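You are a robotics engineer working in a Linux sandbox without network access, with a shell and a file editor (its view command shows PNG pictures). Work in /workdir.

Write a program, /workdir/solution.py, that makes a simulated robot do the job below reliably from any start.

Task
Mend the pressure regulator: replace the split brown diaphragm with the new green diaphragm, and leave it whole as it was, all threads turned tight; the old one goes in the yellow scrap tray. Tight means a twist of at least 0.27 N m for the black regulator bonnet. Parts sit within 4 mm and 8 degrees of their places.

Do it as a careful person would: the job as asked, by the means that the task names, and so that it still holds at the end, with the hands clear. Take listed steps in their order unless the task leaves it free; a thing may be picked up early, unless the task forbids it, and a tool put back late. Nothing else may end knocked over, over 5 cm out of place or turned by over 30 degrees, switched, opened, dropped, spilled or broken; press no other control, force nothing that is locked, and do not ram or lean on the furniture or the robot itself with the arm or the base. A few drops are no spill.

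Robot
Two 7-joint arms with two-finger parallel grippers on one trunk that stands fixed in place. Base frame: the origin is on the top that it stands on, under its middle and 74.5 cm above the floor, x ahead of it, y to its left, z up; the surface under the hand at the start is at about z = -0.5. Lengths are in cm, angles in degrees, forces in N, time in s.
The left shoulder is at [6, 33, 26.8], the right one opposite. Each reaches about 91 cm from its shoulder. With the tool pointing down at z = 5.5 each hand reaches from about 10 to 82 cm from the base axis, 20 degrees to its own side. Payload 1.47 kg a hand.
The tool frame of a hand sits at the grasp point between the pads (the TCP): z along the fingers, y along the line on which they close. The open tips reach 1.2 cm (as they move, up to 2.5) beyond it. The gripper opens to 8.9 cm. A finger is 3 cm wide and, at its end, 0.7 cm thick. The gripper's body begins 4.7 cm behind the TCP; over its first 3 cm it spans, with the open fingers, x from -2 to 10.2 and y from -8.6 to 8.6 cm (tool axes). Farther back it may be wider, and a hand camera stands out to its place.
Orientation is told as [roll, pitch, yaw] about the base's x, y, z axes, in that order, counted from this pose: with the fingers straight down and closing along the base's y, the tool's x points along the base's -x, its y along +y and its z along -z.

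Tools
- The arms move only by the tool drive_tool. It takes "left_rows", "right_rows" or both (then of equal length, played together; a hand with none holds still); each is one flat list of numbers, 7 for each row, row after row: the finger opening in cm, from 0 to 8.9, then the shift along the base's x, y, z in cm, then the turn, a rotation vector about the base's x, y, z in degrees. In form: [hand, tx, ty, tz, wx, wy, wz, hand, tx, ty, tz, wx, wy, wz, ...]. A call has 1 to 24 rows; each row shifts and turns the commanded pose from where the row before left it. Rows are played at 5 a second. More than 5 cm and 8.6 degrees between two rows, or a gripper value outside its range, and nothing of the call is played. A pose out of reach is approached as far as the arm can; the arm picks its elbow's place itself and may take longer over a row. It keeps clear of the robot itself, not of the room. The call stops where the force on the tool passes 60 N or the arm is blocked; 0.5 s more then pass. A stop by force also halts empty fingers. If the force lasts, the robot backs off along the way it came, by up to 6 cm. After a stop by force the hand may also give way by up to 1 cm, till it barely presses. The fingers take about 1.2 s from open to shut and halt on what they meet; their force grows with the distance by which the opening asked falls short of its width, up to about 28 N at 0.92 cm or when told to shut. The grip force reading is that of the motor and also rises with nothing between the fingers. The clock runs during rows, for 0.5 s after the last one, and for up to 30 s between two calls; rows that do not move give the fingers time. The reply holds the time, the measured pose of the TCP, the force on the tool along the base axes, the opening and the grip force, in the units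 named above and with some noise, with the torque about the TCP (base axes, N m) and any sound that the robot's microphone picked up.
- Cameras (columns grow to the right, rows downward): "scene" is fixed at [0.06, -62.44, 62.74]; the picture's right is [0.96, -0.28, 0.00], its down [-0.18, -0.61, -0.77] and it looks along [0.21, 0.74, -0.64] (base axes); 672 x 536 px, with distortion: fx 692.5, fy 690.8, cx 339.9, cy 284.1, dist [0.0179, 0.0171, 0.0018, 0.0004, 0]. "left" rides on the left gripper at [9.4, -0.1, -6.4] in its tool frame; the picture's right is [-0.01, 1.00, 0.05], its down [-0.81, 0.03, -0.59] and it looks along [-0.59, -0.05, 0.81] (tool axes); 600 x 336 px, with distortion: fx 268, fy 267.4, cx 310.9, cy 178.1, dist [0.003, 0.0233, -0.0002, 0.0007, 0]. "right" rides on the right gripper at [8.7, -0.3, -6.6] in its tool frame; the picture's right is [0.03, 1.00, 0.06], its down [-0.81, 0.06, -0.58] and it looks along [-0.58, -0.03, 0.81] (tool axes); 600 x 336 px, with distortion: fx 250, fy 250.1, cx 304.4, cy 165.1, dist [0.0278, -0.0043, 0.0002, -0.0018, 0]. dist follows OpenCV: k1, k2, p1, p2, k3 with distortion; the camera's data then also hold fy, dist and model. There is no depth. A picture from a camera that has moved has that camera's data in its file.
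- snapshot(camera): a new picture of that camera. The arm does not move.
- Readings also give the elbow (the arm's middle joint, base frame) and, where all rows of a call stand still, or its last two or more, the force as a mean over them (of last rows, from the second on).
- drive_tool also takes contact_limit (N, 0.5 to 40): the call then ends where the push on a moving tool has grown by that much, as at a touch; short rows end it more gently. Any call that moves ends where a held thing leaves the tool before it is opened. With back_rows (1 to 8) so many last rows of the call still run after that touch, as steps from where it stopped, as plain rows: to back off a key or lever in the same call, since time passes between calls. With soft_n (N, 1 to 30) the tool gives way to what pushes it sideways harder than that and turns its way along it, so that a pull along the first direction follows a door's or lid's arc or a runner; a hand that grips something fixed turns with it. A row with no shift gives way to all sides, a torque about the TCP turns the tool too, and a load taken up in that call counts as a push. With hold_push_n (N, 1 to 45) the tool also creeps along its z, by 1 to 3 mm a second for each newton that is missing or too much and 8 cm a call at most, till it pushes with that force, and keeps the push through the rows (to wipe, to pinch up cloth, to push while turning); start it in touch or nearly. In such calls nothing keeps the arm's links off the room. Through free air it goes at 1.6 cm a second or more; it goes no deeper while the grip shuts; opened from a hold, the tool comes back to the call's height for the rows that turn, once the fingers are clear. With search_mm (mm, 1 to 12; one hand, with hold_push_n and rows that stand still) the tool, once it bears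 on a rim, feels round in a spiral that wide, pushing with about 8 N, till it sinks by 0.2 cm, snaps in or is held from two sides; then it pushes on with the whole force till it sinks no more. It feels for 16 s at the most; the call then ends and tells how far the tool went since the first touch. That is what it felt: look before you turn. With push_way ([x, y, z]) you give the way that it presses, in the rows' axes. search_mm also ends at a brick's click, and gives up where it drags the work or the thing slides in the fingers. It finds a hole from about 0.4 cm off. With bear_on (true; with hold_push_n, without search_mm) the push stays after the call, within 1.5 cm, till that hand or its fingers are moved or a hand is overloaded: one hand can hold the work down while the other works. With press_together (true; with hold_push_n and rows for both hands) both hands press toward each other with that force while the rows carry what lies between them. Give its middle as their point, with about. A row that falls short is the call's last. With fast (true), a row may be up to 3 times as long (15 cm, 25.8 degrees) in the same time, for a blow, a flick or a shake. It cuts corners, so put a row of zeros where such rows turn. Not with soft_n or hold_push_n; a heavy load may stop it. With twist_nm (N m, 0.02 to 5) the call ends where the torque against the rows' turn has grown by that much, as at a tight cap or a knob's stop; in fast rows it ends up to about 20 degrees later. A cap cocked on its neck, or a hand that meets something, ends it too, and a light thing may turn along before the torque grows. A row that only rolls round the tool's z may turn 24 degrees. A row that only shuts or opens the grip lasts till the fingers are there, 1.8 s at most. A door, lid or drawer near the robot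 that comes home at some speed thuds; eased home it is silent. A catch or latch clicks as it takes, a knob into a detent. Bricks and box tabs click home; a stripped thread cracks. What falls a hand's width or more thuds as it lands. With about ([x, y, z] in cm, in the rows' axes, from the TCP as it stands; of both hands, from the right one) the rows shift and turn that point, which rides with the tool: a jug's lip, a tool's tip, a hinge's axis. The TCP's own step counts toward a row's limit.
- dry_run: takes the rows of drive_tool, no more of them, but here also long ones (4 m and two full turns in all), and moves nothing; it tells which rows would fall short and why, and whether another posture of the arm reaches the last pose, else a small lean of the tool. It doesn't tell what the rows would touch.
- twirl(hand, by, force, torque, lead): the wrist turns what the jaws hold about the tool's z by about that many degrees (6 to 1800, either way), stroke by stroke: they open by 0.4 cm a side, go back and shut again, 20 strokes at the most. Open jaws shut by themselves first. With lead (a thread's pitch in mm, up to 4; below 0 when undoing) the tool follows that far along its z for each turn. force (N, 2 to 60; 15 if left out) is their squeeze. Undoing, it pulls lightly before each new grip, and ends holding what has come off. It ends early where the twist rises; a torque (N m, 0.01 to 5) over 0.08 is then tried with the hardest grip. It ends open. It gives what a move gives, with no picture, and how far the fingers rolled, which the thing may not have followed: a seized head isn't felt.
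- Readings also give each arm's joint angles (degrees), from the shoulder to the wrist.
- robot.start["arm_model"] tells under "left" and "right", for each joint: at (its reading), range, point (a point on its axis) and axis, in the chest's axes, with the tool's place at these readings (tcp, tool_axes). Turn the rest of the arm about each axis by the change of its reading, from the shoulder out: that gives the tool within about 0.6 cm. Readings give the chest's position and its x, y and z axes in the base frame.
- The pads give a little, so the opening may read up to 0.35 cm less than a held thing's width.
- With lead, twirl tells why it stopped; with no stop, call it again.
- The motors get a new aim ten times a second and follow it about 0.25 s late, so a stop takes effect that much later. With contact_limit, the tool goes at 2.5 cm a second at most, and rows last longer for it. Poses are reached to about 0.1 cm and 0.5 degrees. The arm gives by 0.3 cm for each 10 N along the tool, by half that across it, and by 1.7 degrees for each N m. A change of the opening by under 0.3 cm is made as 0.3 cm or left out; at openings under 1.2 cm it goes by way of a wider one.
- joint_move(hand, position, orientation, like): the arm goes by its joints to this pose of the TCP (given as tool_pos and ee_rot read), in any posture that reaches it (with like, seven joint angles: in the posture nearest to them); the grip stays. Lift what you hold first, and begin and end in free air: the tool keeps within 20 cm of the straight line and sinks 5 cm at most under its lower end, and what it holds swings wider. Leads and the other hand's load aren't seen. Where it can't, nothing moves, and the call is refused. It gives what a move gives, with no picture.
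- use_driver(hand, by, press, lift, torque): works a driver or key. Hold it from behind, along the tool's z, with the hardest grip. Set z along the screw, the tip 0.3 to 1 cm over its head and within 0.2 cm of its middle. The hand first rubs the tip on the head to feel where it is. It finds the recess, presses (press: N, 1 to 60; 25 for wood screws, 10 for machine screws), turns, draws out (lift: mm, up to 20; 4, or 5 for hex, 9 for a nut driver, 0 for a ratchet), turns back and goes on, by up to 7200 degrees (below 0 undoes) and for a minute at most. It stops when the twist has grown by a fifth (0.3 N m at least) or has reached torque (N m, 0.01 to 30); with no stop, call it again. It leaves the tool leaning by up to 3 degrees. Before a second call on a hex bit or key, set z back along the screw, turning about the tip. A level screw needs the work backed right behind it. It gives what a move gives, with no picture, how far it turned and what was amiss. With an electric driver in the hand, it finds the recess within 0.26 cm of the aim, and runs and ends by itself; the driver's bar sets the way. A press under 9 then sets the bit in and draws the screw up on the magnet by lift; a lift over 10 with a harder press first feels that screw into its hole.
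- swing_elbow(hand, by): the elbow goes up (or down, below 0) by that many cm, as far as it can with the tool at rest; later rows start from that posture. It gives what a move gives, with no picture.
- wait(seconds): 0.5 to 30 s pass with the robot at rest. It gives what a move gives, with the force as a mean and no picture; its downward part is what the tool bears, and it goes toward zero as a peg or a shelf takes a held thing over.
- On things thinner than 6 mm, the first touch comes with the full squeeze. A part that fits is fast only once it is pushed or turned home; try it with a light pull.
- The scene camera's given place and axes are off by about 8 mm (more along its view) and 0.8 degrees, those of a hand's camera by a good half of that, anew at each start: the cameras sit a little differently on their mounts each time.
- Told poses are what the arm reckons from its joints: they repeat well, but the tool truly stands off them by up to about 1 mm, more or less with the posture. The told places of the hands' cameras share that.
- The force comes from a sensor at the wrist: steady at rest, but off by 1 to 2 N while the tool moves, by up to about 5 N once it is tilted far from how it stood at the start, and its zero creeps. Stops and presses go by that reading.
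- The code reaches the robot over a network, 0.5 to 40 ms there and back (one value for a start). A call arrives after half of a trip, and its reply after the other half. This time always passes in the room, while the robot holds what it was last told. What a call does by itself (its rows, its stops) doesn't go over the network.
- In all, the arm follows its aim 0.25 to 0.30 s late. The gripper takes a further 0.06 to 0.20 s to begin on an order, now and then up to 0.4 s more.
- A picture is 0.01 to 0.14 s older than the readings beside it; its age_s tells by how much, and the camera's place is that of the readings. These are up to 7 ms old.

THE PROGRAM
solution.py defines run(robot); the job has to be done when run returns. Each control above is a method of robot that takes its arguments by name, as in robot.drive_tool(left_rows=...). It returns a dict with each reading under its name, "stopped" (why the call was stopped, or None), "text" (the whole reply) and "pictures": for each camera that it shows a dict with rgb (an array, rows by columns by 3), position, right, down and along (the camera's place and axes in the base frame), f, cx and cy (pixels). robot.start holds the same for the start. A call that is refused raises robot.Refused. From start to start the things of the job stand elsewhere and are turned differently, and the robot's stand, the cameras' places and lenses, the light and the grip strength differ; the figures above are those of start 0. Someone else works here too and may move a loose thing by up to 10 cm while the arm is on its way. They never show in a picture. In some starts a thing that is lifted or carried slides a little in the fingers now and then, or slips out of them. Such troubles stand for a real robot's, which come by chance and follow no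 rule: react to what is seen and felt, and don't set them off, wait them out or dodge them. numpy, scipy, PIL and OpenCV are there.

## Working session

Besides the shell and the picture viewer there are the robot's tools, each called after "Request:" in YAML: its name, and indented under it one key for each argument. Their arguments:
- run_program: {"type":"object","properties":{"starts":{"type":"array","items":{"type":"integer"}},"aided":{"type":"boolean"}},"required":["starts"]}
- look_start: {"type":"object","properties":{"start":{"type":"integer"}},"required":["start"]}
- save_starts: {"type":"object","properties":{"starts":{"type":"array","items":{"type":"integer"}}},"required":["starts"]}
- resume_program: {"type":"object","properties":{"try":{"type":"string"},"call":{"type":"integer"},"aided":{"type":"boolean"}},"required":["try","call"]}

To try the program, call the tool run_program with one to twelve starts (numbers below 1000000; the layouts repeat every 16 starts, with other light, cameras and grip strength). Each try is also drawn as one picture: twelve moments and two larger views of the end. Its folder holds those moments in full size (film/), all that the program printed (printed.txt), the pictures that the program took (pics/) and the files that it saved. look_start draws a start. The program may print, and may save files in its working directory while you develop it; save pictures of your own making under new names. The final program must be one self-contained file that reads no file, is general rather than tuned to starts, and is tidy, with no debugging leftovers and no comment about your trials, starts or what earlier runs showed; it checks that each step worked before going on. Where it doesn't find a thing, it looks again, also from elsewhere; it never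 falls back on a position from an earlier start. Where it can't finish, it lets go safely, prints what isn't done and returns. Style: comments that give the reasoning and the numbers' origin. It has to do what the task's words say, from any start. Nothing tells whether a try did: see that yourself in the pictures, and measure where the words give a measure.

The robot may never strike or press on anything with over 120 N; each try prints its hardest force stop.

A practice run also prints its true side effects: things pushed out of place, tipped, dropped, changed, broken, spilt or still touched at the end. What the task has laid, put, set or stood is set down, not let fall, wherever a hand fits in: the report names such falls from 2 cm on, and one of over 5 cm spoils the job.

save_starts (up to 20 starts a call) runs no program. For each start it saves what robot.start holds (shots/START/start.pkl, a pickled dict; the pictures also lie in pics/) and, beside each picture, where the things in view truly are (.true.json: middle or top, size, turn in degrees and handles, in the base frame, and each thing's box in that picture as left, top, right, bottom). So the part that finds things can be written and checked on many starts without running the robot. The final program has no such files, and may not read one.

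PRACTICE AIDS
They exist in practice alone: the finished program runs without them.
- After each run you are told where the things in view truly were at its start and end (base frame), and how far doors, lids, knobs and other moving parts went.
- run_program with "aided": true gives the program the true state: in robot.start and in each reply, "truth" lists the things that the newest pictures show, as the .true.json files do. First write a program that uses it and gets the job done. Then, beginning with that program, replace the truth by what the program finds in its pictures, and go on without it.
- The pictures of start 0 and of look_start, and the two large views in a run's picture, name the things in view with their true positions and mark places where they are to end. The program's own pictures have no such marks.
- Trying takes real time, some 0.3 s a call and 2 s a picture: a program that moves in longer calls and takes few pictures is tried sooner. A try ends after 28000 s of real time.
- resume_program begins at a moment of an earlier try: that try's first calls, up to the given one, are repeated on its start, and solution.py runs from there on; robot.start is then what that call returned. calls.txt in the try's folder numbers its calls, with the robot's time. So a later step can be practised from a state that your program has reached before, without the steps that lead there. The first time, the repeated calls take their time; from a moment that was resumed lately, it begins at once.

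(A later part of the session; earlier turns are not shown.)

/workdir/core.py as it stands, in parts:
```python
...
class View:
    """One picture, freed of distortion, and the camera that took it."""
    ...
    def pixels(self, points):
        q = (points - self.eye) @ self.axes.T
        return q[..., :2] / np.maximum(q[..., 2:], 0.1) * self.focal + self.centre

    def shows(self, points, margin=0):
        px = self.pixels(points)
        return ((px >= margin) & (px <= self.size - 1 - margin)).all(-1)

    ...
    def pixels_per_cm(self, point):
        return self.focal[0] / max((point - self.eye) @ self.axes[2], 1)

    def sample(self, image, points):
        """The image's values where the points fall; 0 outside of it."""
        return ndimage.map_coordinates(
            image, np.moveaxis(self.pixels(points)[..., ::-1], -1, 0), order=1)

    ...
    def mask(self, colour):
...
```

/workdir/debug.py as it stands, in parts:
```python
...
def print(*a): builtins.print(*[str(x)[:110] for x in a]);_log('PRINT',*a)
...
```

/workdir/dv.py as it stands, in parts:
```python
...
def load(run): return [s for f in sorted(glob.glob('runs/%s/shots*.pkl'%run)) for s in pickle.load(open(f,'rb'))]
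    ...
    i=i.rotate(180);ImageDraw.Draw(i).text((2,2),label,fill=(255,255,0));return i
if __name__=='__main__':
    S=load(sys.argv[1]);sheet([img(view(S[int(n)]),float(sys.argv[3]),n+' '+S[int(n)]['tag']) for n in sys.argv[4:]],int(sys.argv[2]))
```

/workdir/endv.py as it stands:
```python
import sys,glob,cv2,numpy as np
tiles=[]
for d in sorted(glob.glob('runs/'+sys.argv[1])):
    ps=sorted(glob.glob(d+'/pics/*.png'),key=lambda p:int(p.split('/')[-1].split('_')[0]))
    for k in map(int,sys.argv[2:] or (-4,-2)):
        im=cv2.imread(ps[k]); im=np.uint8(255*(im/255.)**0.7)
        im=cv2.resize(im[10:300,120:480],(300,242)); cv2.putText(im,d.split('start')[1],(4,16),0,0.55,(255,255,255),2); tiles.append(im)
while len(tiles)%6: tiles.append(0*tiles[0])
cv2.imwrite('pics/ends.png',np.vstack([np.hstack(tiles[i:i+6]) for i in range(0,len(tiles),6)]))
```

View /workdir/pics/ends.png

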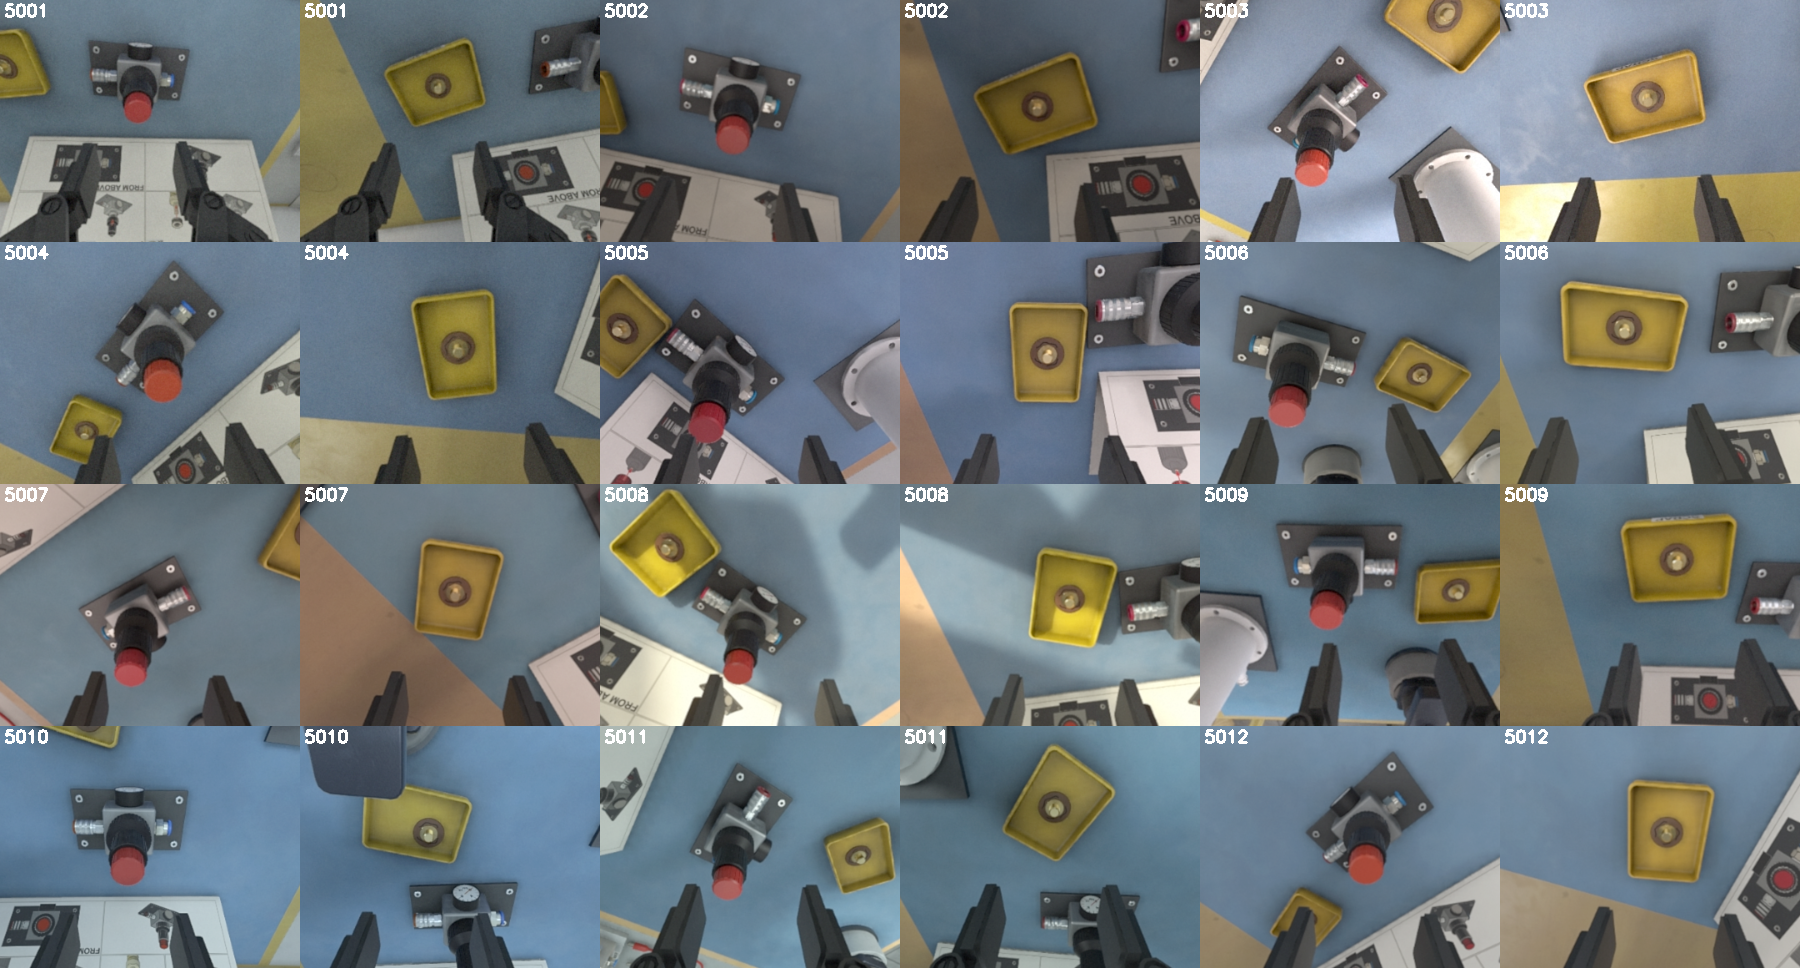

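Request:
run_program:
  starts: [5013,5014,5015,5016,70001,70002,70003,70004,70005,70006,70007,70008]
  aided: false

```text
start 5013: the program ran to its end; ended at 839 s after 741 calls; force stops 0; side effects: none; picture: runs/044_start5013/film.png
truly, at the start (base frame, cm): new green diaphragm middle [23.0, -13.9, 0.8], turned 166.0 degrees; black regulator bonnet middle [26.0, 17.9, 8.9], turned -86.0 degrees; red adjusting cap middle [26.0, 17.9, 12.7], turned -86.0 degrees; yellow scrap tray top [23.8, -3.7, 0.4], turned -68.0 degrees; regulator leaflet middle [49.6, 23.9, 12.9], turned -88.0 degrees; yellow scrap tray middle [23.8, -3.7, 1.0], turned -68.0 degrees
truly, at the end (base frame, cm): new green diaphragm middle [26.0, 18.0, 6.4], turned -114.0 degrees; black regulator bonnet middle [26.0, 17.9, 8.9], turned 77.0 degrees; red adjusting cap middle [26.0, 17.9, 12.7], turned 77.0 degrees; split brown diaphragm middle [23.9, -3.6, 1.2], turned -97.0 degrees; yellow scrap tray top [23.8, -3.6, 0.4], turned -68.0 degrees
The regulator is mended and the old diaphragm is in the tray.

start 5014: the program ran to its end; ended at 767 s after 679 calls; force stops 0; side effects: none; picture: runs/044_start5014/film.png
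truly, at the start (base frame, cm): new green diaphragm middle [52.7, -46.4, 0.0], turned -131.0 degrees; black regulator bonnet middle [37.0, -14.5, 7.7], turned -92.0 degrees; red adjusting cap middle [37.0, -14.5, 11.4], turned -92.0 degrees; yellow scrap tray top [37.0, -33.1, -0.4], turned -5.0 degrees; yellow scrap tray middle [37.0, -33.1, 0.4], turned -5.0 degrees; regulator leaflet middle [61.5, -9.5, 13.3], turned -92.0 degrees
truly, at the end (base frame, cm): black regulator bonnet middle [37.0, -14.5, 7.7], turned -22.0 degrees; red adjusting cap middle [37.0, -14.5, 11.4], turned -22.0 degrees; split brown diaphragm middle [37.0, -33.2, 0.4], turned -123.0 degrees; yellow scrap tray top [37.0, -33.1, -0.4], turned -5.0 degrees; yellow scrap tray middle [37.0, -33.1, 0.4], turned -5.0 degrees
The regulator is mended and the old diaphragm is in the tray.

start 5015: the program ran to its end; ended at 899 s after 797 calls; force stops 0; side effects: none; picture: runs/044_start5015/film.png
truly, at the start (base frame, cm): new green diaphragm middle [9.0, -5.5, 0.7], turned -33.0 degrees; black regulator bonnet middle [27.8, 15.9, 8.6], turned -89.0 degrees; red adjusting cap middle [27.8, 15.9, 12.3], turned -89.0 degrees; yellow scrap tray top [30.0, -1.0, 0.3], turned 94.0 degrees; regulator leaflet middle [51.5, 14.1, 13.8], turned -90.0 degrees; yellow scrap tray middle [30.0, -1.0, 1.0], turned 94.0 degrees
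truly, at the end (base frame, cm): black regulator bonnet middle [27.8, 15.9, 8.6], turned -81.0 degrees; red adjusting cap middle [27.8, 15.9, 12.3], turned -81.0 degrees; split brown diaphragm middle [29.9, -1.0, 1.1], turned -72.0 degrees; yellow scrap tray top [30.0, -1.0, 0.3], turned 94.0 degrees
The regulator is mended and the old diaphragm is in the tray.

start 5016: the program ran to its end; ended at 828 s after 715 calls; force stops 0; side effects: none; picture: runs/044_start5016/film.png
truly, at the start (base frame, cm): new green diaphragm middle [1.0, 14.0, 0.7], turned 177.0 degrees; black regulator bonnet middle [26.5, 6.5, 9.0], turned -95.0 degrees; red adjusting cap middle [26.5, 6.5, 12.9], turned -95.0 degrees; yellow scrap tray top [26.3, -10.6, 0.3], turned 24.0 degrees; regulator leaflet middle [51.1, 2.4, 13.0], turned -97.0 degrees; yellow scrap tray middle [26.3, -10.6, 0.9], turned 24.0 degrees; red air hose middle [22.8, 46.2, 0.3]
truly, at the end (base frame, cm): black regulator bonnet middle [26.5, 6.5, 9.0], turned 114.0 degrees; red adjusting cap middle [26.5, 6.5, 12.9], turned 114.0 degrees; split brown diaphragm middle [26.4, -10.6, 1.1], turned -138.0 degrees; yellow scrap tray top [26.3, -10.6, 0.3], turned 24.0 degrees; red hose plug middle [32.6, 50.0, 0.6], turned -70.0 degrees; red air hose middle [22.8, 46.2, 0.3]
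The regulator is mended and the old diaphragm is in the tray.

start 70001: the program ran to its end; ended at 939 s after 860 calls; force stops 0; side effects: none; picture: runs/044_start70001/film.png
truly, at the start (base frame, cm): new green diaphragm middle [26.2, -14.2, -0.1], turned 40.0 degrees; black regulator bonnet middle [20.8, 14.4, 7.9], turned -86.0 degrees; red adjusting cap middle [20.8, 14.4, 11.6], turned -86.0 degrees; yellow scrap tray top [17.3, -2.1, -0.5], turned -81.0 degrees; regulator leaflet middle [44.1, 16.4, 12.8], turned -86.0 degrees; red hose plug middle [18.7, 56.4, -0.2], turned -86.0 degrees
truly, at the end (base frame, cm): new green diaphragm middle [20.8, 14.4, 5.4], turned 71.0 degrees; black regulator bonnet middle [20.8, 14.4, 7.9], turned 117.0 degrees; red adjusting cap middle [20.8, 14.4, 11.6], turned 117.0 degrees; split brown diaphragm middle [17.3, -2.1, 0.3], turned -59.0 degrees; yellow scrap tray top [17.3, -2.1, -0.5], turned -81.0 degrees
Trying again: stopped in row 1 (right hand): the held thing left the tool; the commanded pose is now the measured one
The regulator is mended and the old diaphragm is in the tray.

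start 70002: the program ran to its end; ended at 980 s after 876 calls; force stops 0; side effects: none; picture: runs/044_start70002/film.png
truly, at the start (base frame, cm): new green diaphragm middle [49.8, -16.7, 0.4], turned 175.0 degrees; black regulator bonnet middle [26.3, 11.0, 8.8], turned -83.0 degrees; red adjusting cap middle [26.3, 11.0, 12.8], turned -83.0 degrees; yellow scrap tray top [12.3, 2.9, 0.0], turned 82.0 degrees; regulator leaflet middle [50.9, 9.4, 13.0], turned -83.0 degrees
truly, at the end (base frame, cm): black regulator bonnet middle [26.3, 11.0, 8.8], turned 69.0 degrees; red adjusting cap middle [26.3, 11.0, 12.8], turned 69.0 degrees; split brown diaphragm middle [13.8, 4.7, 0.8], turned -100.0 degrees; yellow scrap tray top [12.3, 2.9, 0.0], turned 82.0 degrees
The regulator is mended and the old diaphragm is in the tray.

start 70003: the program ran to its end; ended at 805 s after 700 calls; force stops 0; side effects: none; picture: runs/044_start70003/film.png
truly, at the start (base frame, cm): black regulator bonnet middle [33.3, -11.3, 7.7], turned -91.0 degrees; red adjusting cap middle [33.3, -11.3, 11.3], turned -91.0 degrees; regulator leaflet middle [54.3, -19.9, 12.0], turned -95.0 degrees
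truly, at the end (base frame, cm): new green diaphragm middle [33.2, -11.3, 5.3], turned 146.0 degrees; black regulator bonnet middle [33.3, -11.3, 7.7], turned -78.0 degrees; red adjusting cap middle [33.3, -11.3, 11.3], turned -78.0 degrees; yellow scrap tray top [15.2, -16.6, -0.4], turned 147.0 degrees; regulator leaflet middle [54.3, -19.9, 12.0], turned -95.0 degrees
The regulator is mended and the old diaphragm is in the tray.

start 70004: the program ran to its end; ended at 857 s after 747 calls; force stops 0; side effects: none; picture: runs/044_start70004/film.png
truly, at the start (base frame, cm): new green diaphragm middle [22.0, -26.3, 0.6], turned 161.0 degrees; black regulator bonnet middle [37.5, -22.9, 8.3], turned -89.0 degrees; red adjusting cap middle [37.5, -22.9, 11.9], turned -89.0 degrees; yellow scrap tray top [44.3, -41.8, 0.3], turned -75.0 degrees; yellow scrap tray middle [44.3, -41.8, 0.9], turned -75.0 degrees; regulator leaflet middle [63.2, -31.4, 12.5], turned -88.0 degrees; red hose plug middle [36.9, 23.5, 0.6], turned -90.0 degrees
truly, at the end (base frame, cm): black regulator bonnet middle [37.5, -22.9, 8.3], turned 135.0 degrees; red adjusting cap middle [37.5, -22.9, 11.9], turned 135.0 degrees; split brown diaphragm middle [44.3, -41.9, 1.0], turned -120.0 degrees; yellow scrap tray top [44.3, -41.8, 0.3], turned -75.0 degrees; yellow scrap tray middle [44.3, -41.8, 0.9], turned -75.0 degrees; regulator leaflet middle [63.2, -31.4, 12.5], turned -88.0 degrees
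Trying again: stopped in row 4 (right hand): the held thing left the tool; the commanded pose is now the measured one
The regulator is mended and the old diaphragm is in the tray.

start 70005: the program ran to its end; ended at 836 s after 726 calls; force stops 0; side effects: none; picture: runs/044_start70005/film.png
truly, at the start (base frame, cm): new green diaphragm middle [23.0, -13.9, 0.8], turned 166.0 degrees; black regulator bonnet middle [26.0, 17.9, 8.9], turned -86.0 degrees; red adjusting cap middle [26.0, 17.9, 12.7], turned -86.0 degrees; yellow scrap tray top [23.8, -3.7, 0.4], turned -68.0 degrees; regulator leaflet middle [49.6, 23.9, 12.9], turned -88.0 degrees; yellow scrap tray middle [23.8, -3.7, 1.0], turned -68.0 degrees
truly, at the end (base frame, cm): new green diaphragm middle [26.0, 17.9, 6.4], turned -129.0 degrees; black regulator bonnet middle [26.0, 17.9, 8.9], turned 77.0 degrees; red adjusting cap middle [26.0, 17.9, 12.7], turned 77.0 degrees; split brown diaphragm middle [24.0, -3.7, 1.2], turned -97.0 degrees; yellow scrap tray top [23.8, -3.6, 0.4], turned -68.0 degrees
The regulator is mended and the old diaphragm is in the tray.

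start 70006: the program ran to its end; ended at 776 s after 680 calls; force stops 0; side effects: none; picture: runs/044_start70006/film.png
truly, at the start (base frame, cm): new green diaphragm middle [52.7, -46.4, 0.0], turned -131.0 degrees; black regulator bonnet middle [37.0, -14.5, 7.7], turned -92.0 degrees; red adjusting cap middle [37.0, -14.5, 11.4], turned -92.0 degrees; yellow scrap tray top [37.0, -33.1, -0.4], turned -5.0 degrees; regulator leaflet middle [61.5, -9.5, 13.3], turned -92.0 degrees; yellow scrap tray middle [37.0, -33.1, 0.4], turned -5.0 degrees; red hose plug middle [41.8, 22.6, -0.1], turned -116.0 degrees
truly, at the end (base frame, cm): black regulator bonnet middle [37.0, -14.5, 7.7], turned -23.0 degrees; red adjusting cap middle [37.0, -14.5, 11.4], turned -23.0 degrees; split brown diaphragm middle [37.2, -33.2, 0.4], turned -123.0 degrees; yellow scrap tray top [37.0, -33.1, -0.4], turned -5.0 degrees; yellow scrap tray middle [37.0, -33.1, 0.4], turned -5.0 degrees
The regulator is mended and the old diaphragm is in the tray.

start 70007: the program ran to its end; ended at 979 s after 841 calls; force stops 0; side effects: none; picture: runs/044_start70007/film.png
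truly, at the start (base frame, cm): new green diaphragm middle [9.0, -5.5, 0.7], turned -33.0 degrees; black regulator bonnet middle [27.8, 15.9, 8.6], turned -89.0 degrees; red adjusting cap middle [27.8, 15.9, 12.3], turned -89.0 degrees; yellow scrap tray top [30.0, -1.0, 0.3], turned 94.0 degrees; regulator leaflet middle [51.5, 14.1, 13.8], turned -90.0 degrees; yellow scrap tray middle [30.0, -1.0, 1.0], turned 94.0 degrees; red hose plug middle [27.5, 57.9, 0.6], turned -89.0 degrees; red hose plug middle [27.4, 63.9, 0.6], turned -89.0 degrees
truly, at the end (base frame, cm): new green diaphragm middle [27.8, 15.9, 6.2], turned 24.0 degrees; black regulator bonnet middle [27.8, 15.9, 8.6], turned -12.0 degrees; red adjusting cap middle [27.8, 15.9, 12.3], turned -12.0 degrees; split brown diaphragm middle [30.0, -1.1, 1.1], turned -72.0 degrees; yellow scrap tray top [30.0, -0.9, 0.3], turned 94.0 degrees
The regulator is mended and the old diaphragm is in the tray.

start 70008: the program ran to its end; ended at 805 s after 711 calls; force stops 0; side effects: none; picture: runs/044_start70008/film.png
truly, at the start (base frame, cm): new green diaphragm middle [1.0, 14.0, 0.7], turned 177.0 degrees; black regulator bonnet middle [26.5, 6.5, 9.0], turned -95.0 degrees; red adjusting cap middle [26.5, 6.5, 12.9], turned -95.0 degrees; yellow scrap tray top [26.3, -10.6, 0.3], turned 24.0 degrees; regulator leaflet middle [51.1, 2.4, 13.0], turned -97.0 degrees; yellow scrap tray middle [26.3, -10.6, 0.9], turned 24.0 degrees; red hose plug middle [32.3, 50.8, 0.6], turned -67.0 degrees; red air hose middle [22.8, 46.6, 0.3]
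truly, at the end (base frame, cm): black regulator bonnet middle [26.5, 6.5, 9.0], turned 116.0 degrees; red adjusting cap middle [26.5, 6.5, 12.9], turned 116.0 degrees; split brown diaphragm middle [26.4, -10.6, 1.1], turned -138.0 degrees; yellow scrap tray top [26.3, -10.6, 0.3], turned 24.0 degrees; red hose plug middle [32.3, 50.8, 0.6], turned -67.0 degrees
The regulator is mended and the old diaphragm is in the tray.
```

```bash
cd /workdir && python endv.py '044_*'; for d in runs/043_* runs/044_*; do echo -n "$(basename $d):$(ls $d/pics/*.png | wc -l) "; cmp $d/solution.py solution.py; done; cat runs/044_start70004/pics/$(ls runs/044_start70004/pics | tail -2 | head -1)
```

```text
043_start5001:94 043_start5002:96 043_start5003:87 043_start5004:86 043_start5005:99 043_start5006:99 043_start5007:94 043_start5008:94 043_start5009:105 043_start5010:99 043_start5011:94 043_start5012:86 044_start5013:95 044_start5014:94 044_start5015:99 044_start5016:94 044_start70001:98 044_start70002:99 044_start70003:94 044_start70004:98 044_start70005:95 044_start70006:94 044_start70007:99 044_start70008:94 {"position": [43.83, -38.56, 30.88], "right": [0.9724, 0.2159, 0.088], "down": [0.1852, -0.9448, 0.2703], "along": [0.1415, -0.2465, -0.9588], "f": 245.7, "cx": 282.0, "cy": 165.4, "fy": 246.3, "dist": [0.0032, -0.0039, -0.0004, 0.0006, 0], "model": "radial", "age_s": 0.045}
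```

View /workdir/pics/ends.png

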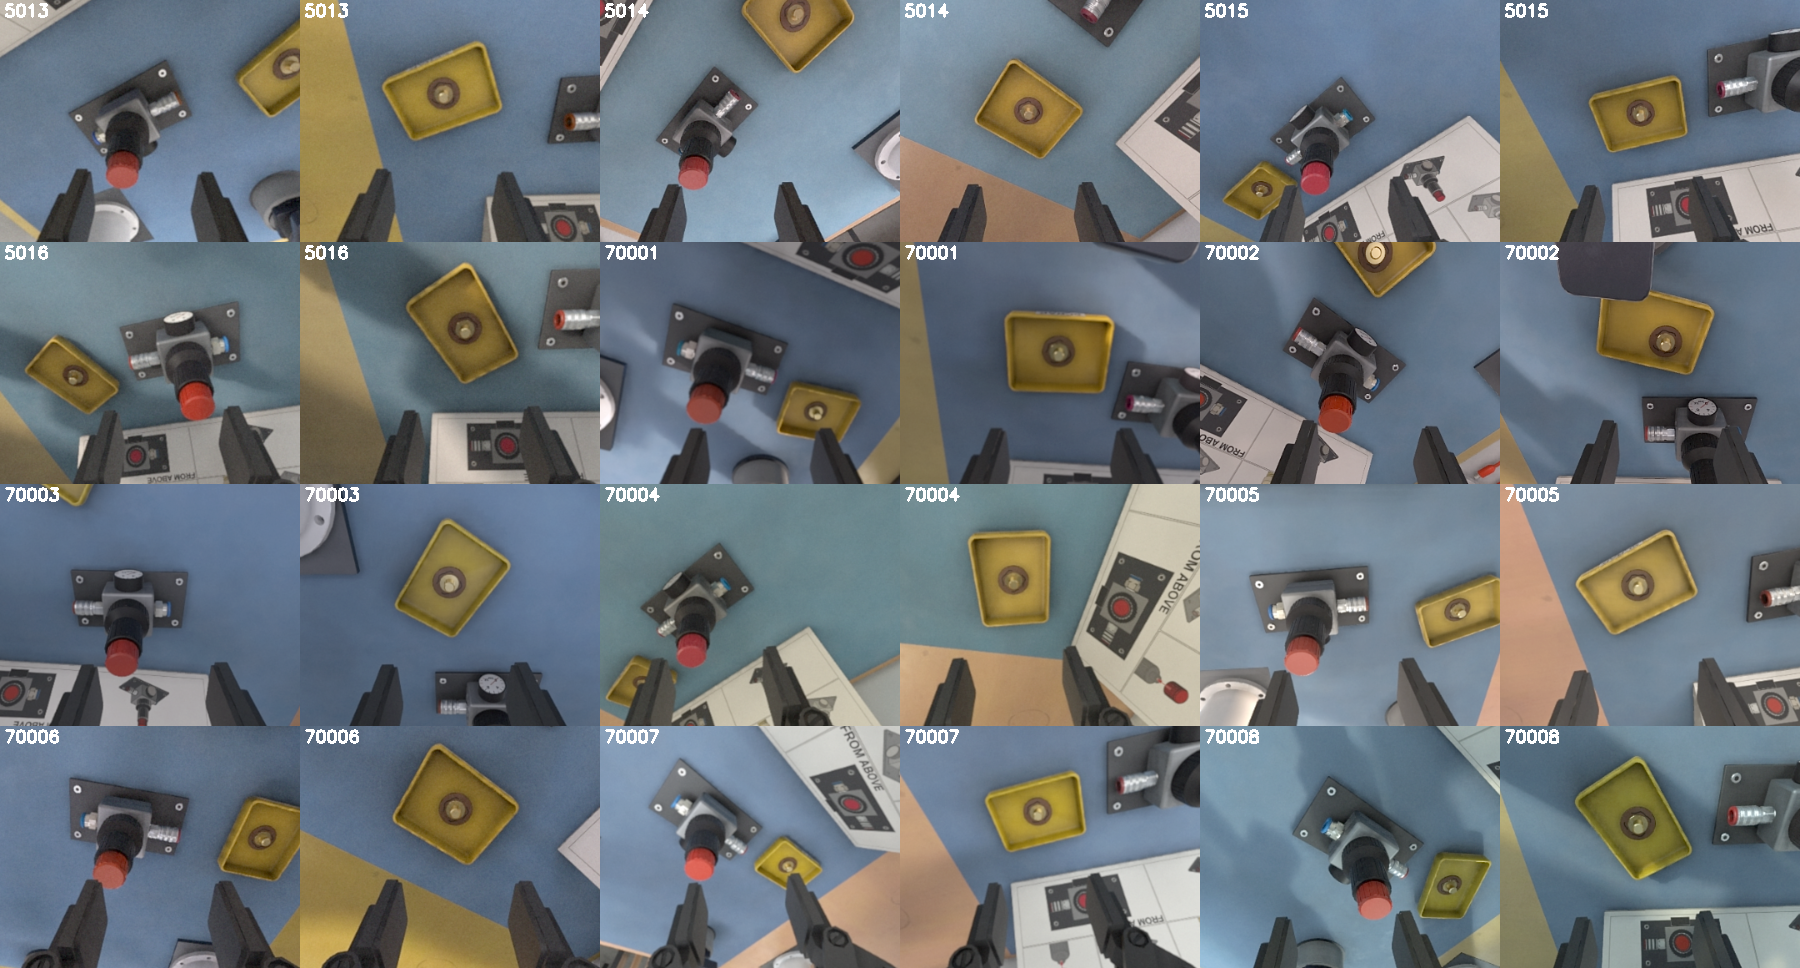

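```bash
cd /workdir && cat > stk.py <<'E'
import glob,json,cv2,numpy as np
from core import View
B={5001:(26.6,15.5,8.0),5002:(30.7,14.1,8.3),5003:(29.6,-29.7,8.3),5004:(35.8,-23.6,8.2),5005:(22.2,15.5,9.1),5006:(22.2,9.9,8.5),5007:(31.3,.2,8.2),5008:(29.2,6.2,7.9),5009:(20.8,14.4,7.9),5010:(26.3,11,8.8),5011:(33.3,-11.3,7.7),5012:(37.5,-22.9,8.3),5013:(26,17.9,8.9),5014:(37,-14.5,7.7),5015:(27.8,15.9,8.6),5016:(26.5,6.5,9)}
B={k%16:np.array(v) for k,v in B.items()}
def pics(d): return sorted(glob.glob(d+'/pics/*.png'),key=lambda p:int(p.split('/')[-1].split('_')[0]))
def vw(p):
    j=json.load(open(p[:-3]+'json')); j['rgb']=cv2.imread(p)[...,::-1]; return View(j)
if __name__=='__main__':
    tiles=[]
    for d in sorted(glob.glob('runs/04[34]_*')):
        b=B[int(d.split('start')[1])%16]
        for p in pics(d)[::-1]:
            v=vw(p); c=b+[0,0,-0.5]
            if not v.shows(c,30) or np.linalg.norm((v.eye-c)[:2])>13: continue
            s=int(5*v.pixels_per_cm(c)); px=tuple(map(float,v.pixels(c)))
            red=cv2.getRectSubPix(np.float32(v.mask('red')),(2*s,2*s),px).mean()
            yel=v.sample(cv2.blur(np.float32(v.mask('yellow')),(9,9)),(b+[0,0,-1.2])[None])[0]
            if red<0.03 and yel>0.3:
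                im=cv2.resize(cv2.getRectSubPix(np.uint8(v.rgb),(2*s,2*s),px),(220,220),interpolation=cv2.INTER_CUBIC)[...,::-1]
                im=np.ascontiguousarray(np.uint8(255*(im/255.)**0.7)); cv2.putText(im,d.split('start')[1]+' %d'%(pics(d).index(p)-len(pics(d))),(4,16),0,0.5,(255,255,255),2); tiles.append(im); break
        else: print('none',d)
    while len(tiles)%8: tiles.append(0*tiles[0])
    cv2.imwrite('pics/stacks.png',np.vstack([np.hstack(tiles[i:i+8]) for i in range(0,len(tiles),8)]))
E
python stk.py
```

```text
(no output)
```

View /workdir/pics/stacks.png

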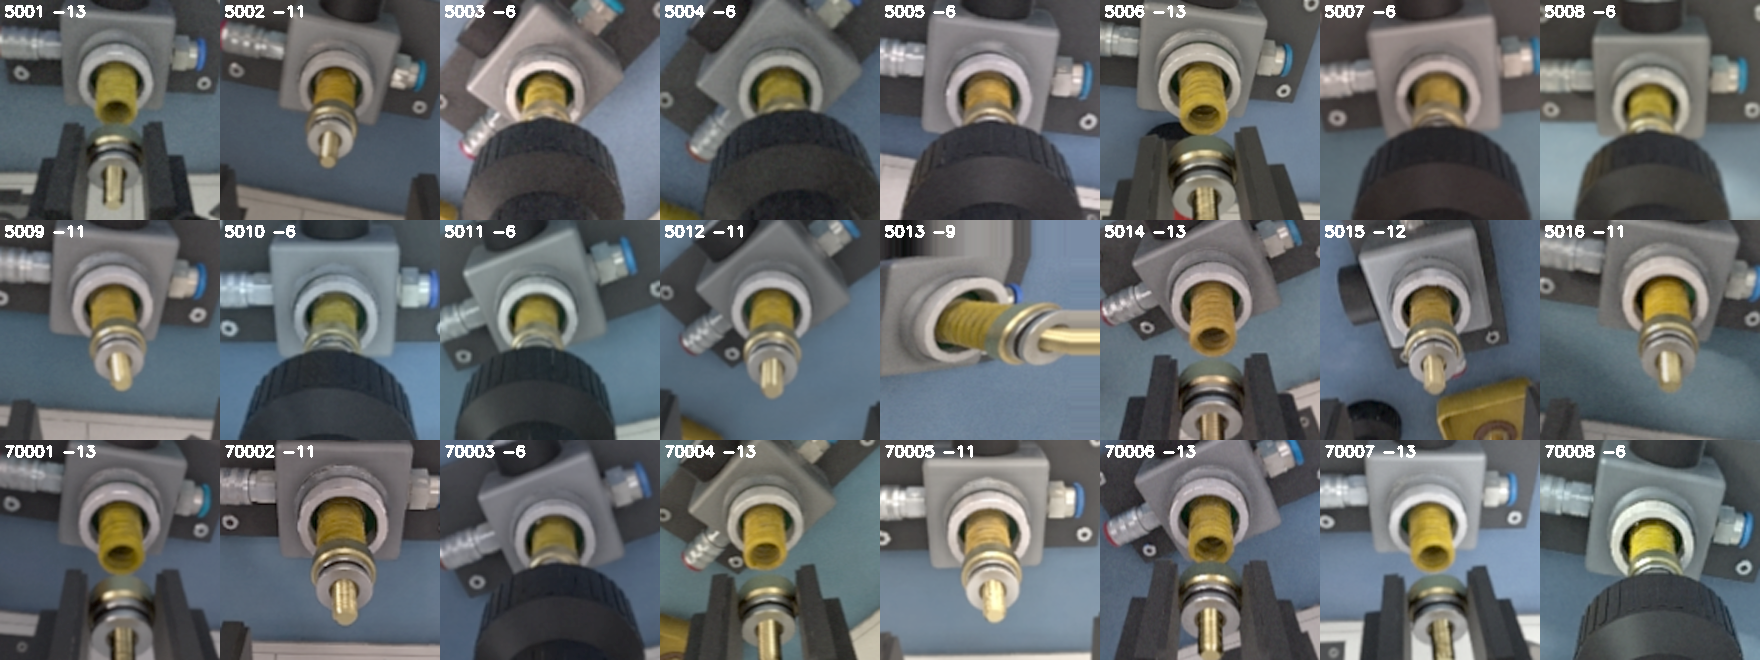

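```bash
cd /workdir && python - <<'E'
import glob,numpy as np
for d in sorted(glob.glob('runs/04[34]_*')):
    L=[l.split() for l in open(d+'/calls.txt') if l[0].isdigit()]
    sn=[i for i,l in enumerate(L) if l[3]=='snapshot']
    a,b=sn[-6],sn[-5]
    t=np.array([float(l[1]) for l in L]); dt=np.diff(t)
    print(d[5:],'bonnet calls',b-a,'range',L[a][0],L[b][0], 'tail',[(L[i][3][:3],round(dt[i-1],1)) for i in range(b-9,b)] if d[-5:] in('t5010','70007') else '')
E
cat > slp.py <<'E'
from stk import *
import sys
d=glob.glob('runs/04[34]_start'+sys.argv[1])[0]
tiles=[]
for i,p in enumerate(pics(d)):
    if i<16: continue
    im=cv2.imread(p); im=np.uint8(255*(im/255.)**0.7); im=cv2.resize(im[20:320,160:460],(120,120),interpolation=cv2.INTER_AREA); cv2.putText(im,str(i),(2,12),0,0.4,(255,255,255),1); tiles.append(im)
while len(tiles)%15: tiles.append(0*tiles[0])
cv2.imwrite('pics/slp_%s.png'%sys.argv[1],np.vstack([np.hstack(tiles[i:i+15]) for i in range(0,len(tiles),15)]))
E
for s in 5003 5009 70001 70004; do python slp.py $s; done
```

```text
043_start5001 bonnet calls 105 range 595 700 tail 
043_start5002 bonnet calls 106 range 610 716 tail 
043_start5003 bonnet calls 102 range 569 671 tail 
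043_start5004 bonnet calls 105 range 586 691 tail 
043_start5005 bonnet calls 99 range 956 1055 tail 
043_start5006 bonnet calls 96 range 653 749 tail 
043_start5007 bonnet calls 87 range 633 720 tail 
043_start5008 bonnet calls 88 range 621 709 tail 
043_start5009 bonnet calls 106 range 741 847 tail 
043_start5010 bonnet calls 120 range 805 925 tail [('dri', np.float64(1.2)), ('dri', np.float64(1.2)), ('dri', np.float64(1.1)), ('dri', np.float64(2.4)), ('dry', np.float64(0.1)), ('dry', np.float64(0.0)), ('dry', np.float64(0.1)), ('dri', np.float64(2.7)), ('dri', np.float64(1.0))]
043_start5011 bonnet calls 100 range 593 693 tail 
043_start5012 bonnet calls 106 range 576 682 tail 
044_start5013 bonnet calls 90 range 619 709 tail 
044_start5014 bonnet calls 80 range 570 650 tail 
044_start5015 bonnet calls 89 range 663 752 tail 
044_start5016 bonnet calls 103 range 586 689 tail 
044_start70001 bonnet calls 106 range 728 834 tail 
044_start70002 bonnet calls 92 range 758 850 tail 
044_start70003 bonnet calls 86 range 588 674 tail 
044_start70004 bonnet calls 100 range 621 721 tail 
044_start70005 bonnet calls 101 range 598 699 tail 
044_start70006 bonnet calls 78 range 575 653 tail 
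044_start70007 bonnet calls 127 range 674 801 tail [('dry', np.float64(0.0)), ('dri', np.float64(5.4)), ('dri', np.float64(1.4)), ('swi', np.float64(1.1)), ('swi', np.float64(1.1)), ('dri', np.float64(1.2)), ('swi', np.float64(0.9)), ('swi', np.float64(0.9)), ('swi', np.float64(0.8))]
044_start70008 bonnet calls 108 range 577 685 tail 
```

View /workdir/pics/slp_70004.png

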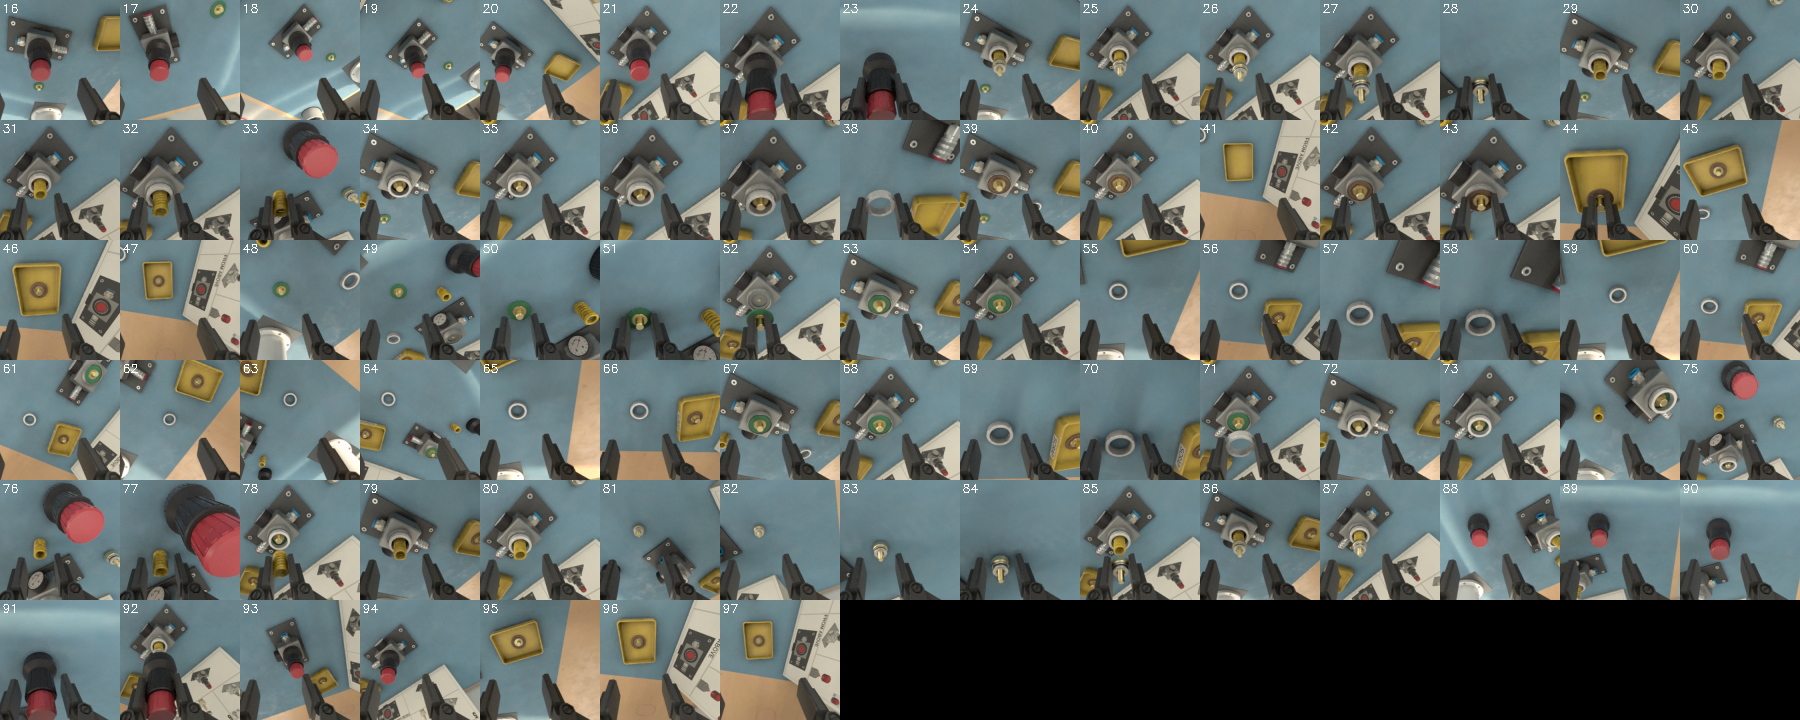

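View /workdir/pics/slp_5003.png

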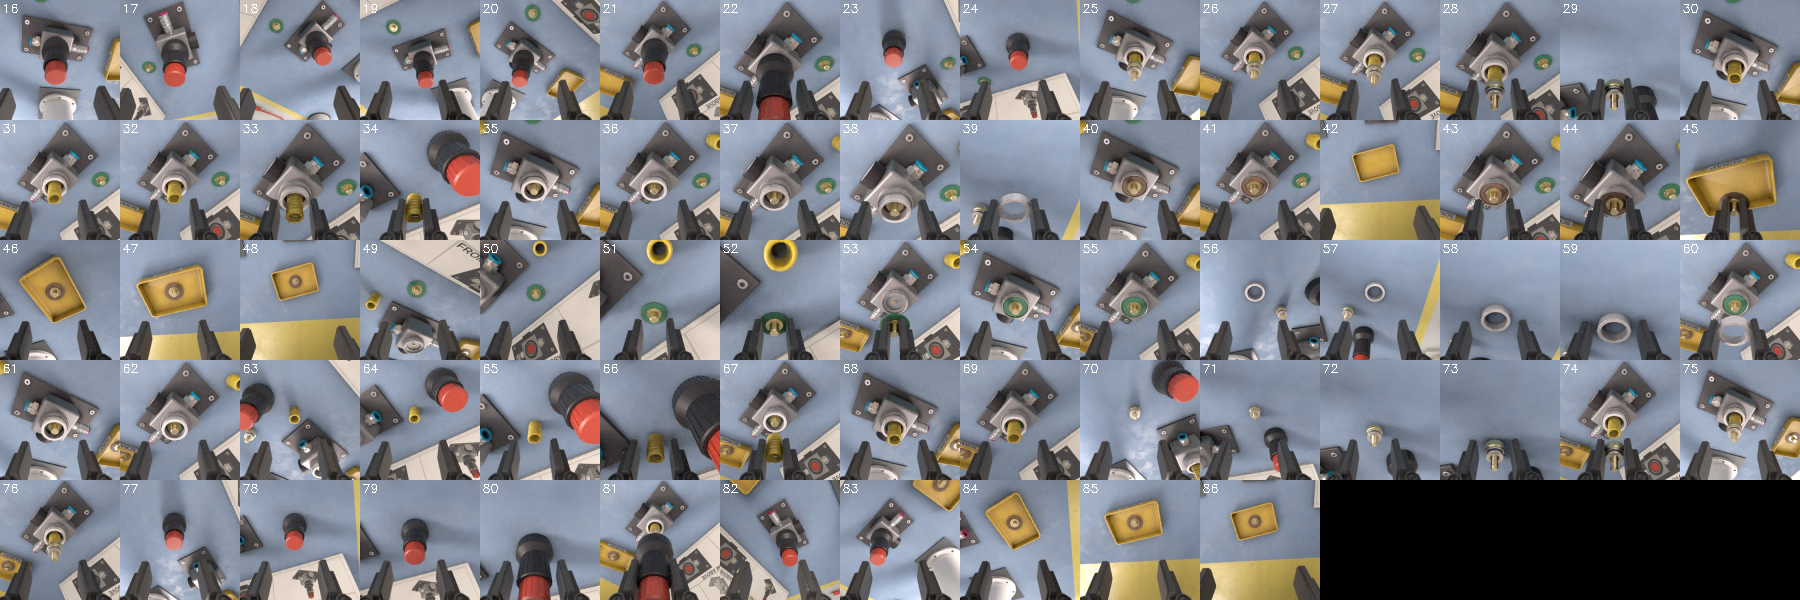

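View /workdir/pics/slp_5009.png

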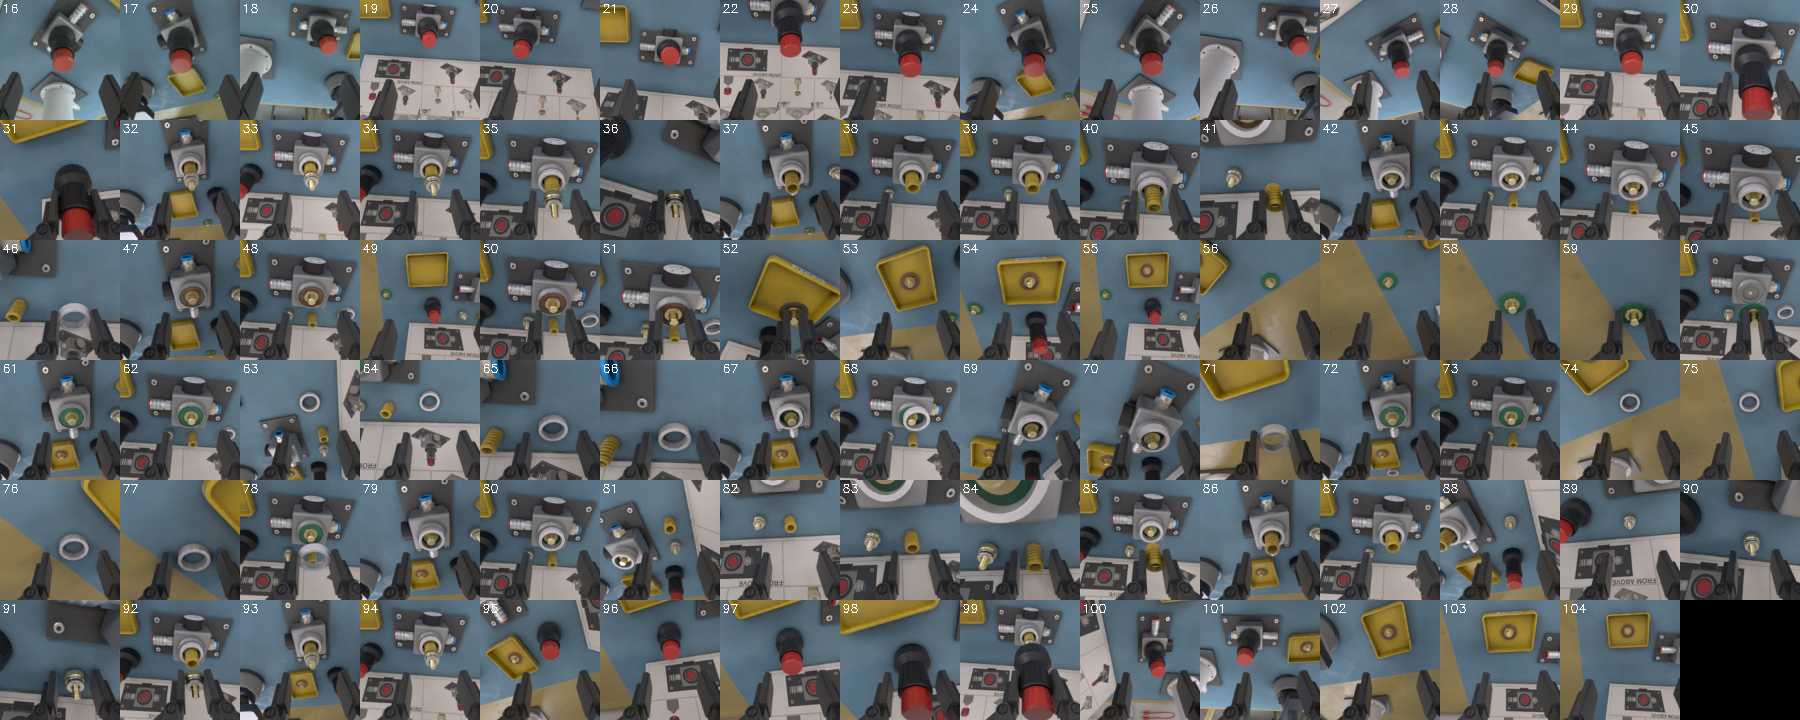

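View /workdir/pics/slp_70001.png

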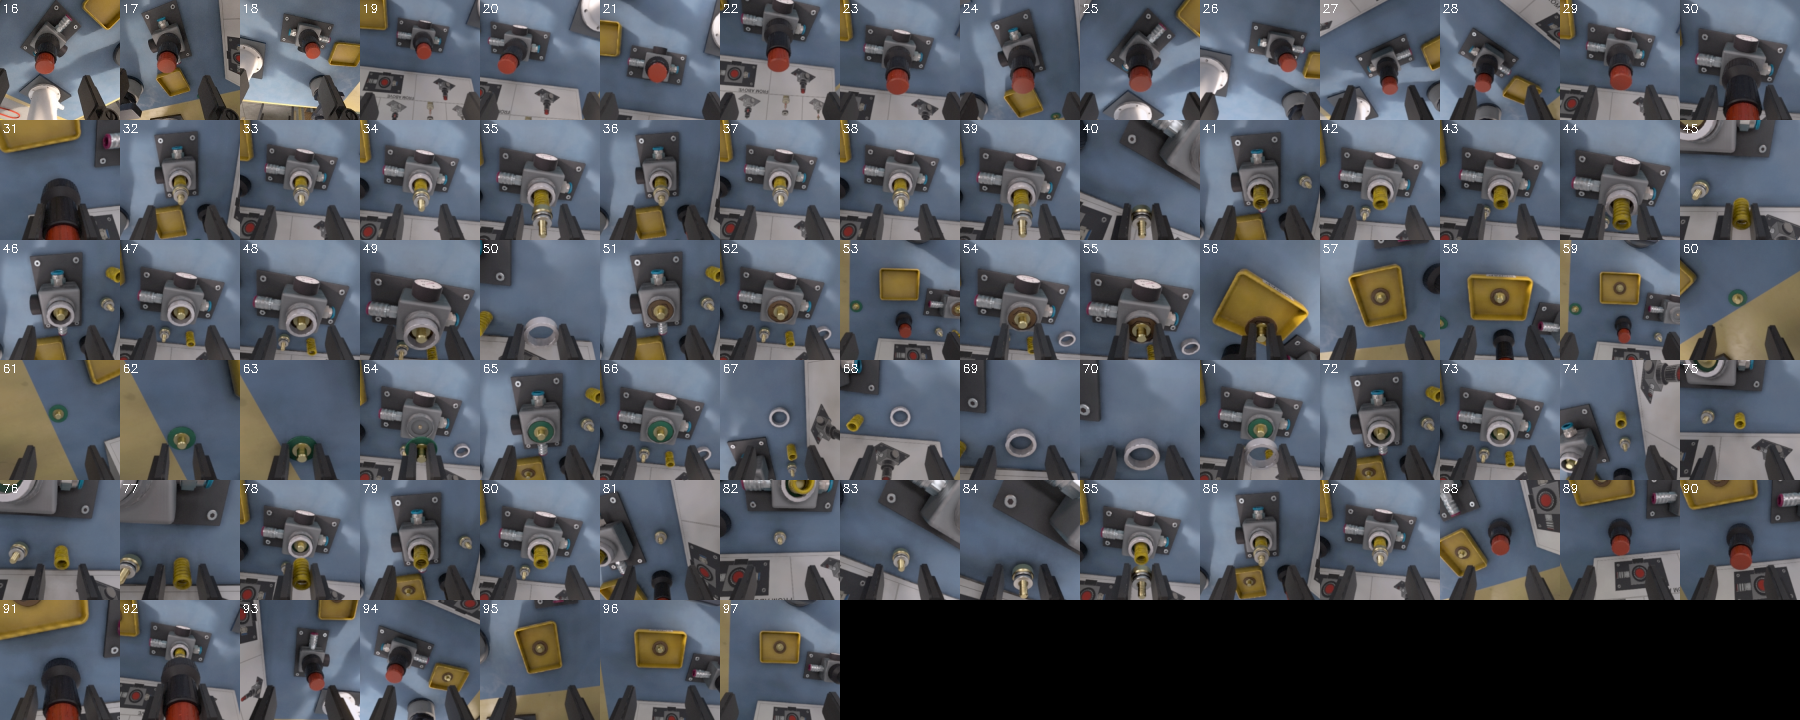

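```bash
cd /workdir && python - <<'E'
import glob,itertools,numpy as np
out=[]
for d in sorted(glob.glob('runs/04[34]_*')):
    L=[l.split() for l in open(d+'/calls.txt') if l[0].isdigit()]
    sn=[i for i,l in enumerate(L) if l[3]=='snapshot']
    dt=np.diff([float(l[1]) for l in L])
    short=[L[i][3]=='drive_tool' and dt[i-1]<2.0 for i in range(sn[-6],sn[-5])]
    out.append(max(len(list(g)) for k,g in itertools.groupby(short) if k))
print('upper bound on tightening steps (limit 100):',out)
E
md5sum solution.py; cmp solution.py core.py && echo plain; grep -c -E 'pickle|open\(|imwrite|truth' solution.py
```

```text
upper bound on tightening steps (limit 100): [44, 46, 29, 46, 38, 44, 34, 18, 44, 62, 40, 48, 39, 36, 37, 49, 50, 46, 31, 54, 53, 38, 76, 48]
b899c4dca1a77778a74c64bd99093485  solution.py
plain
0
```

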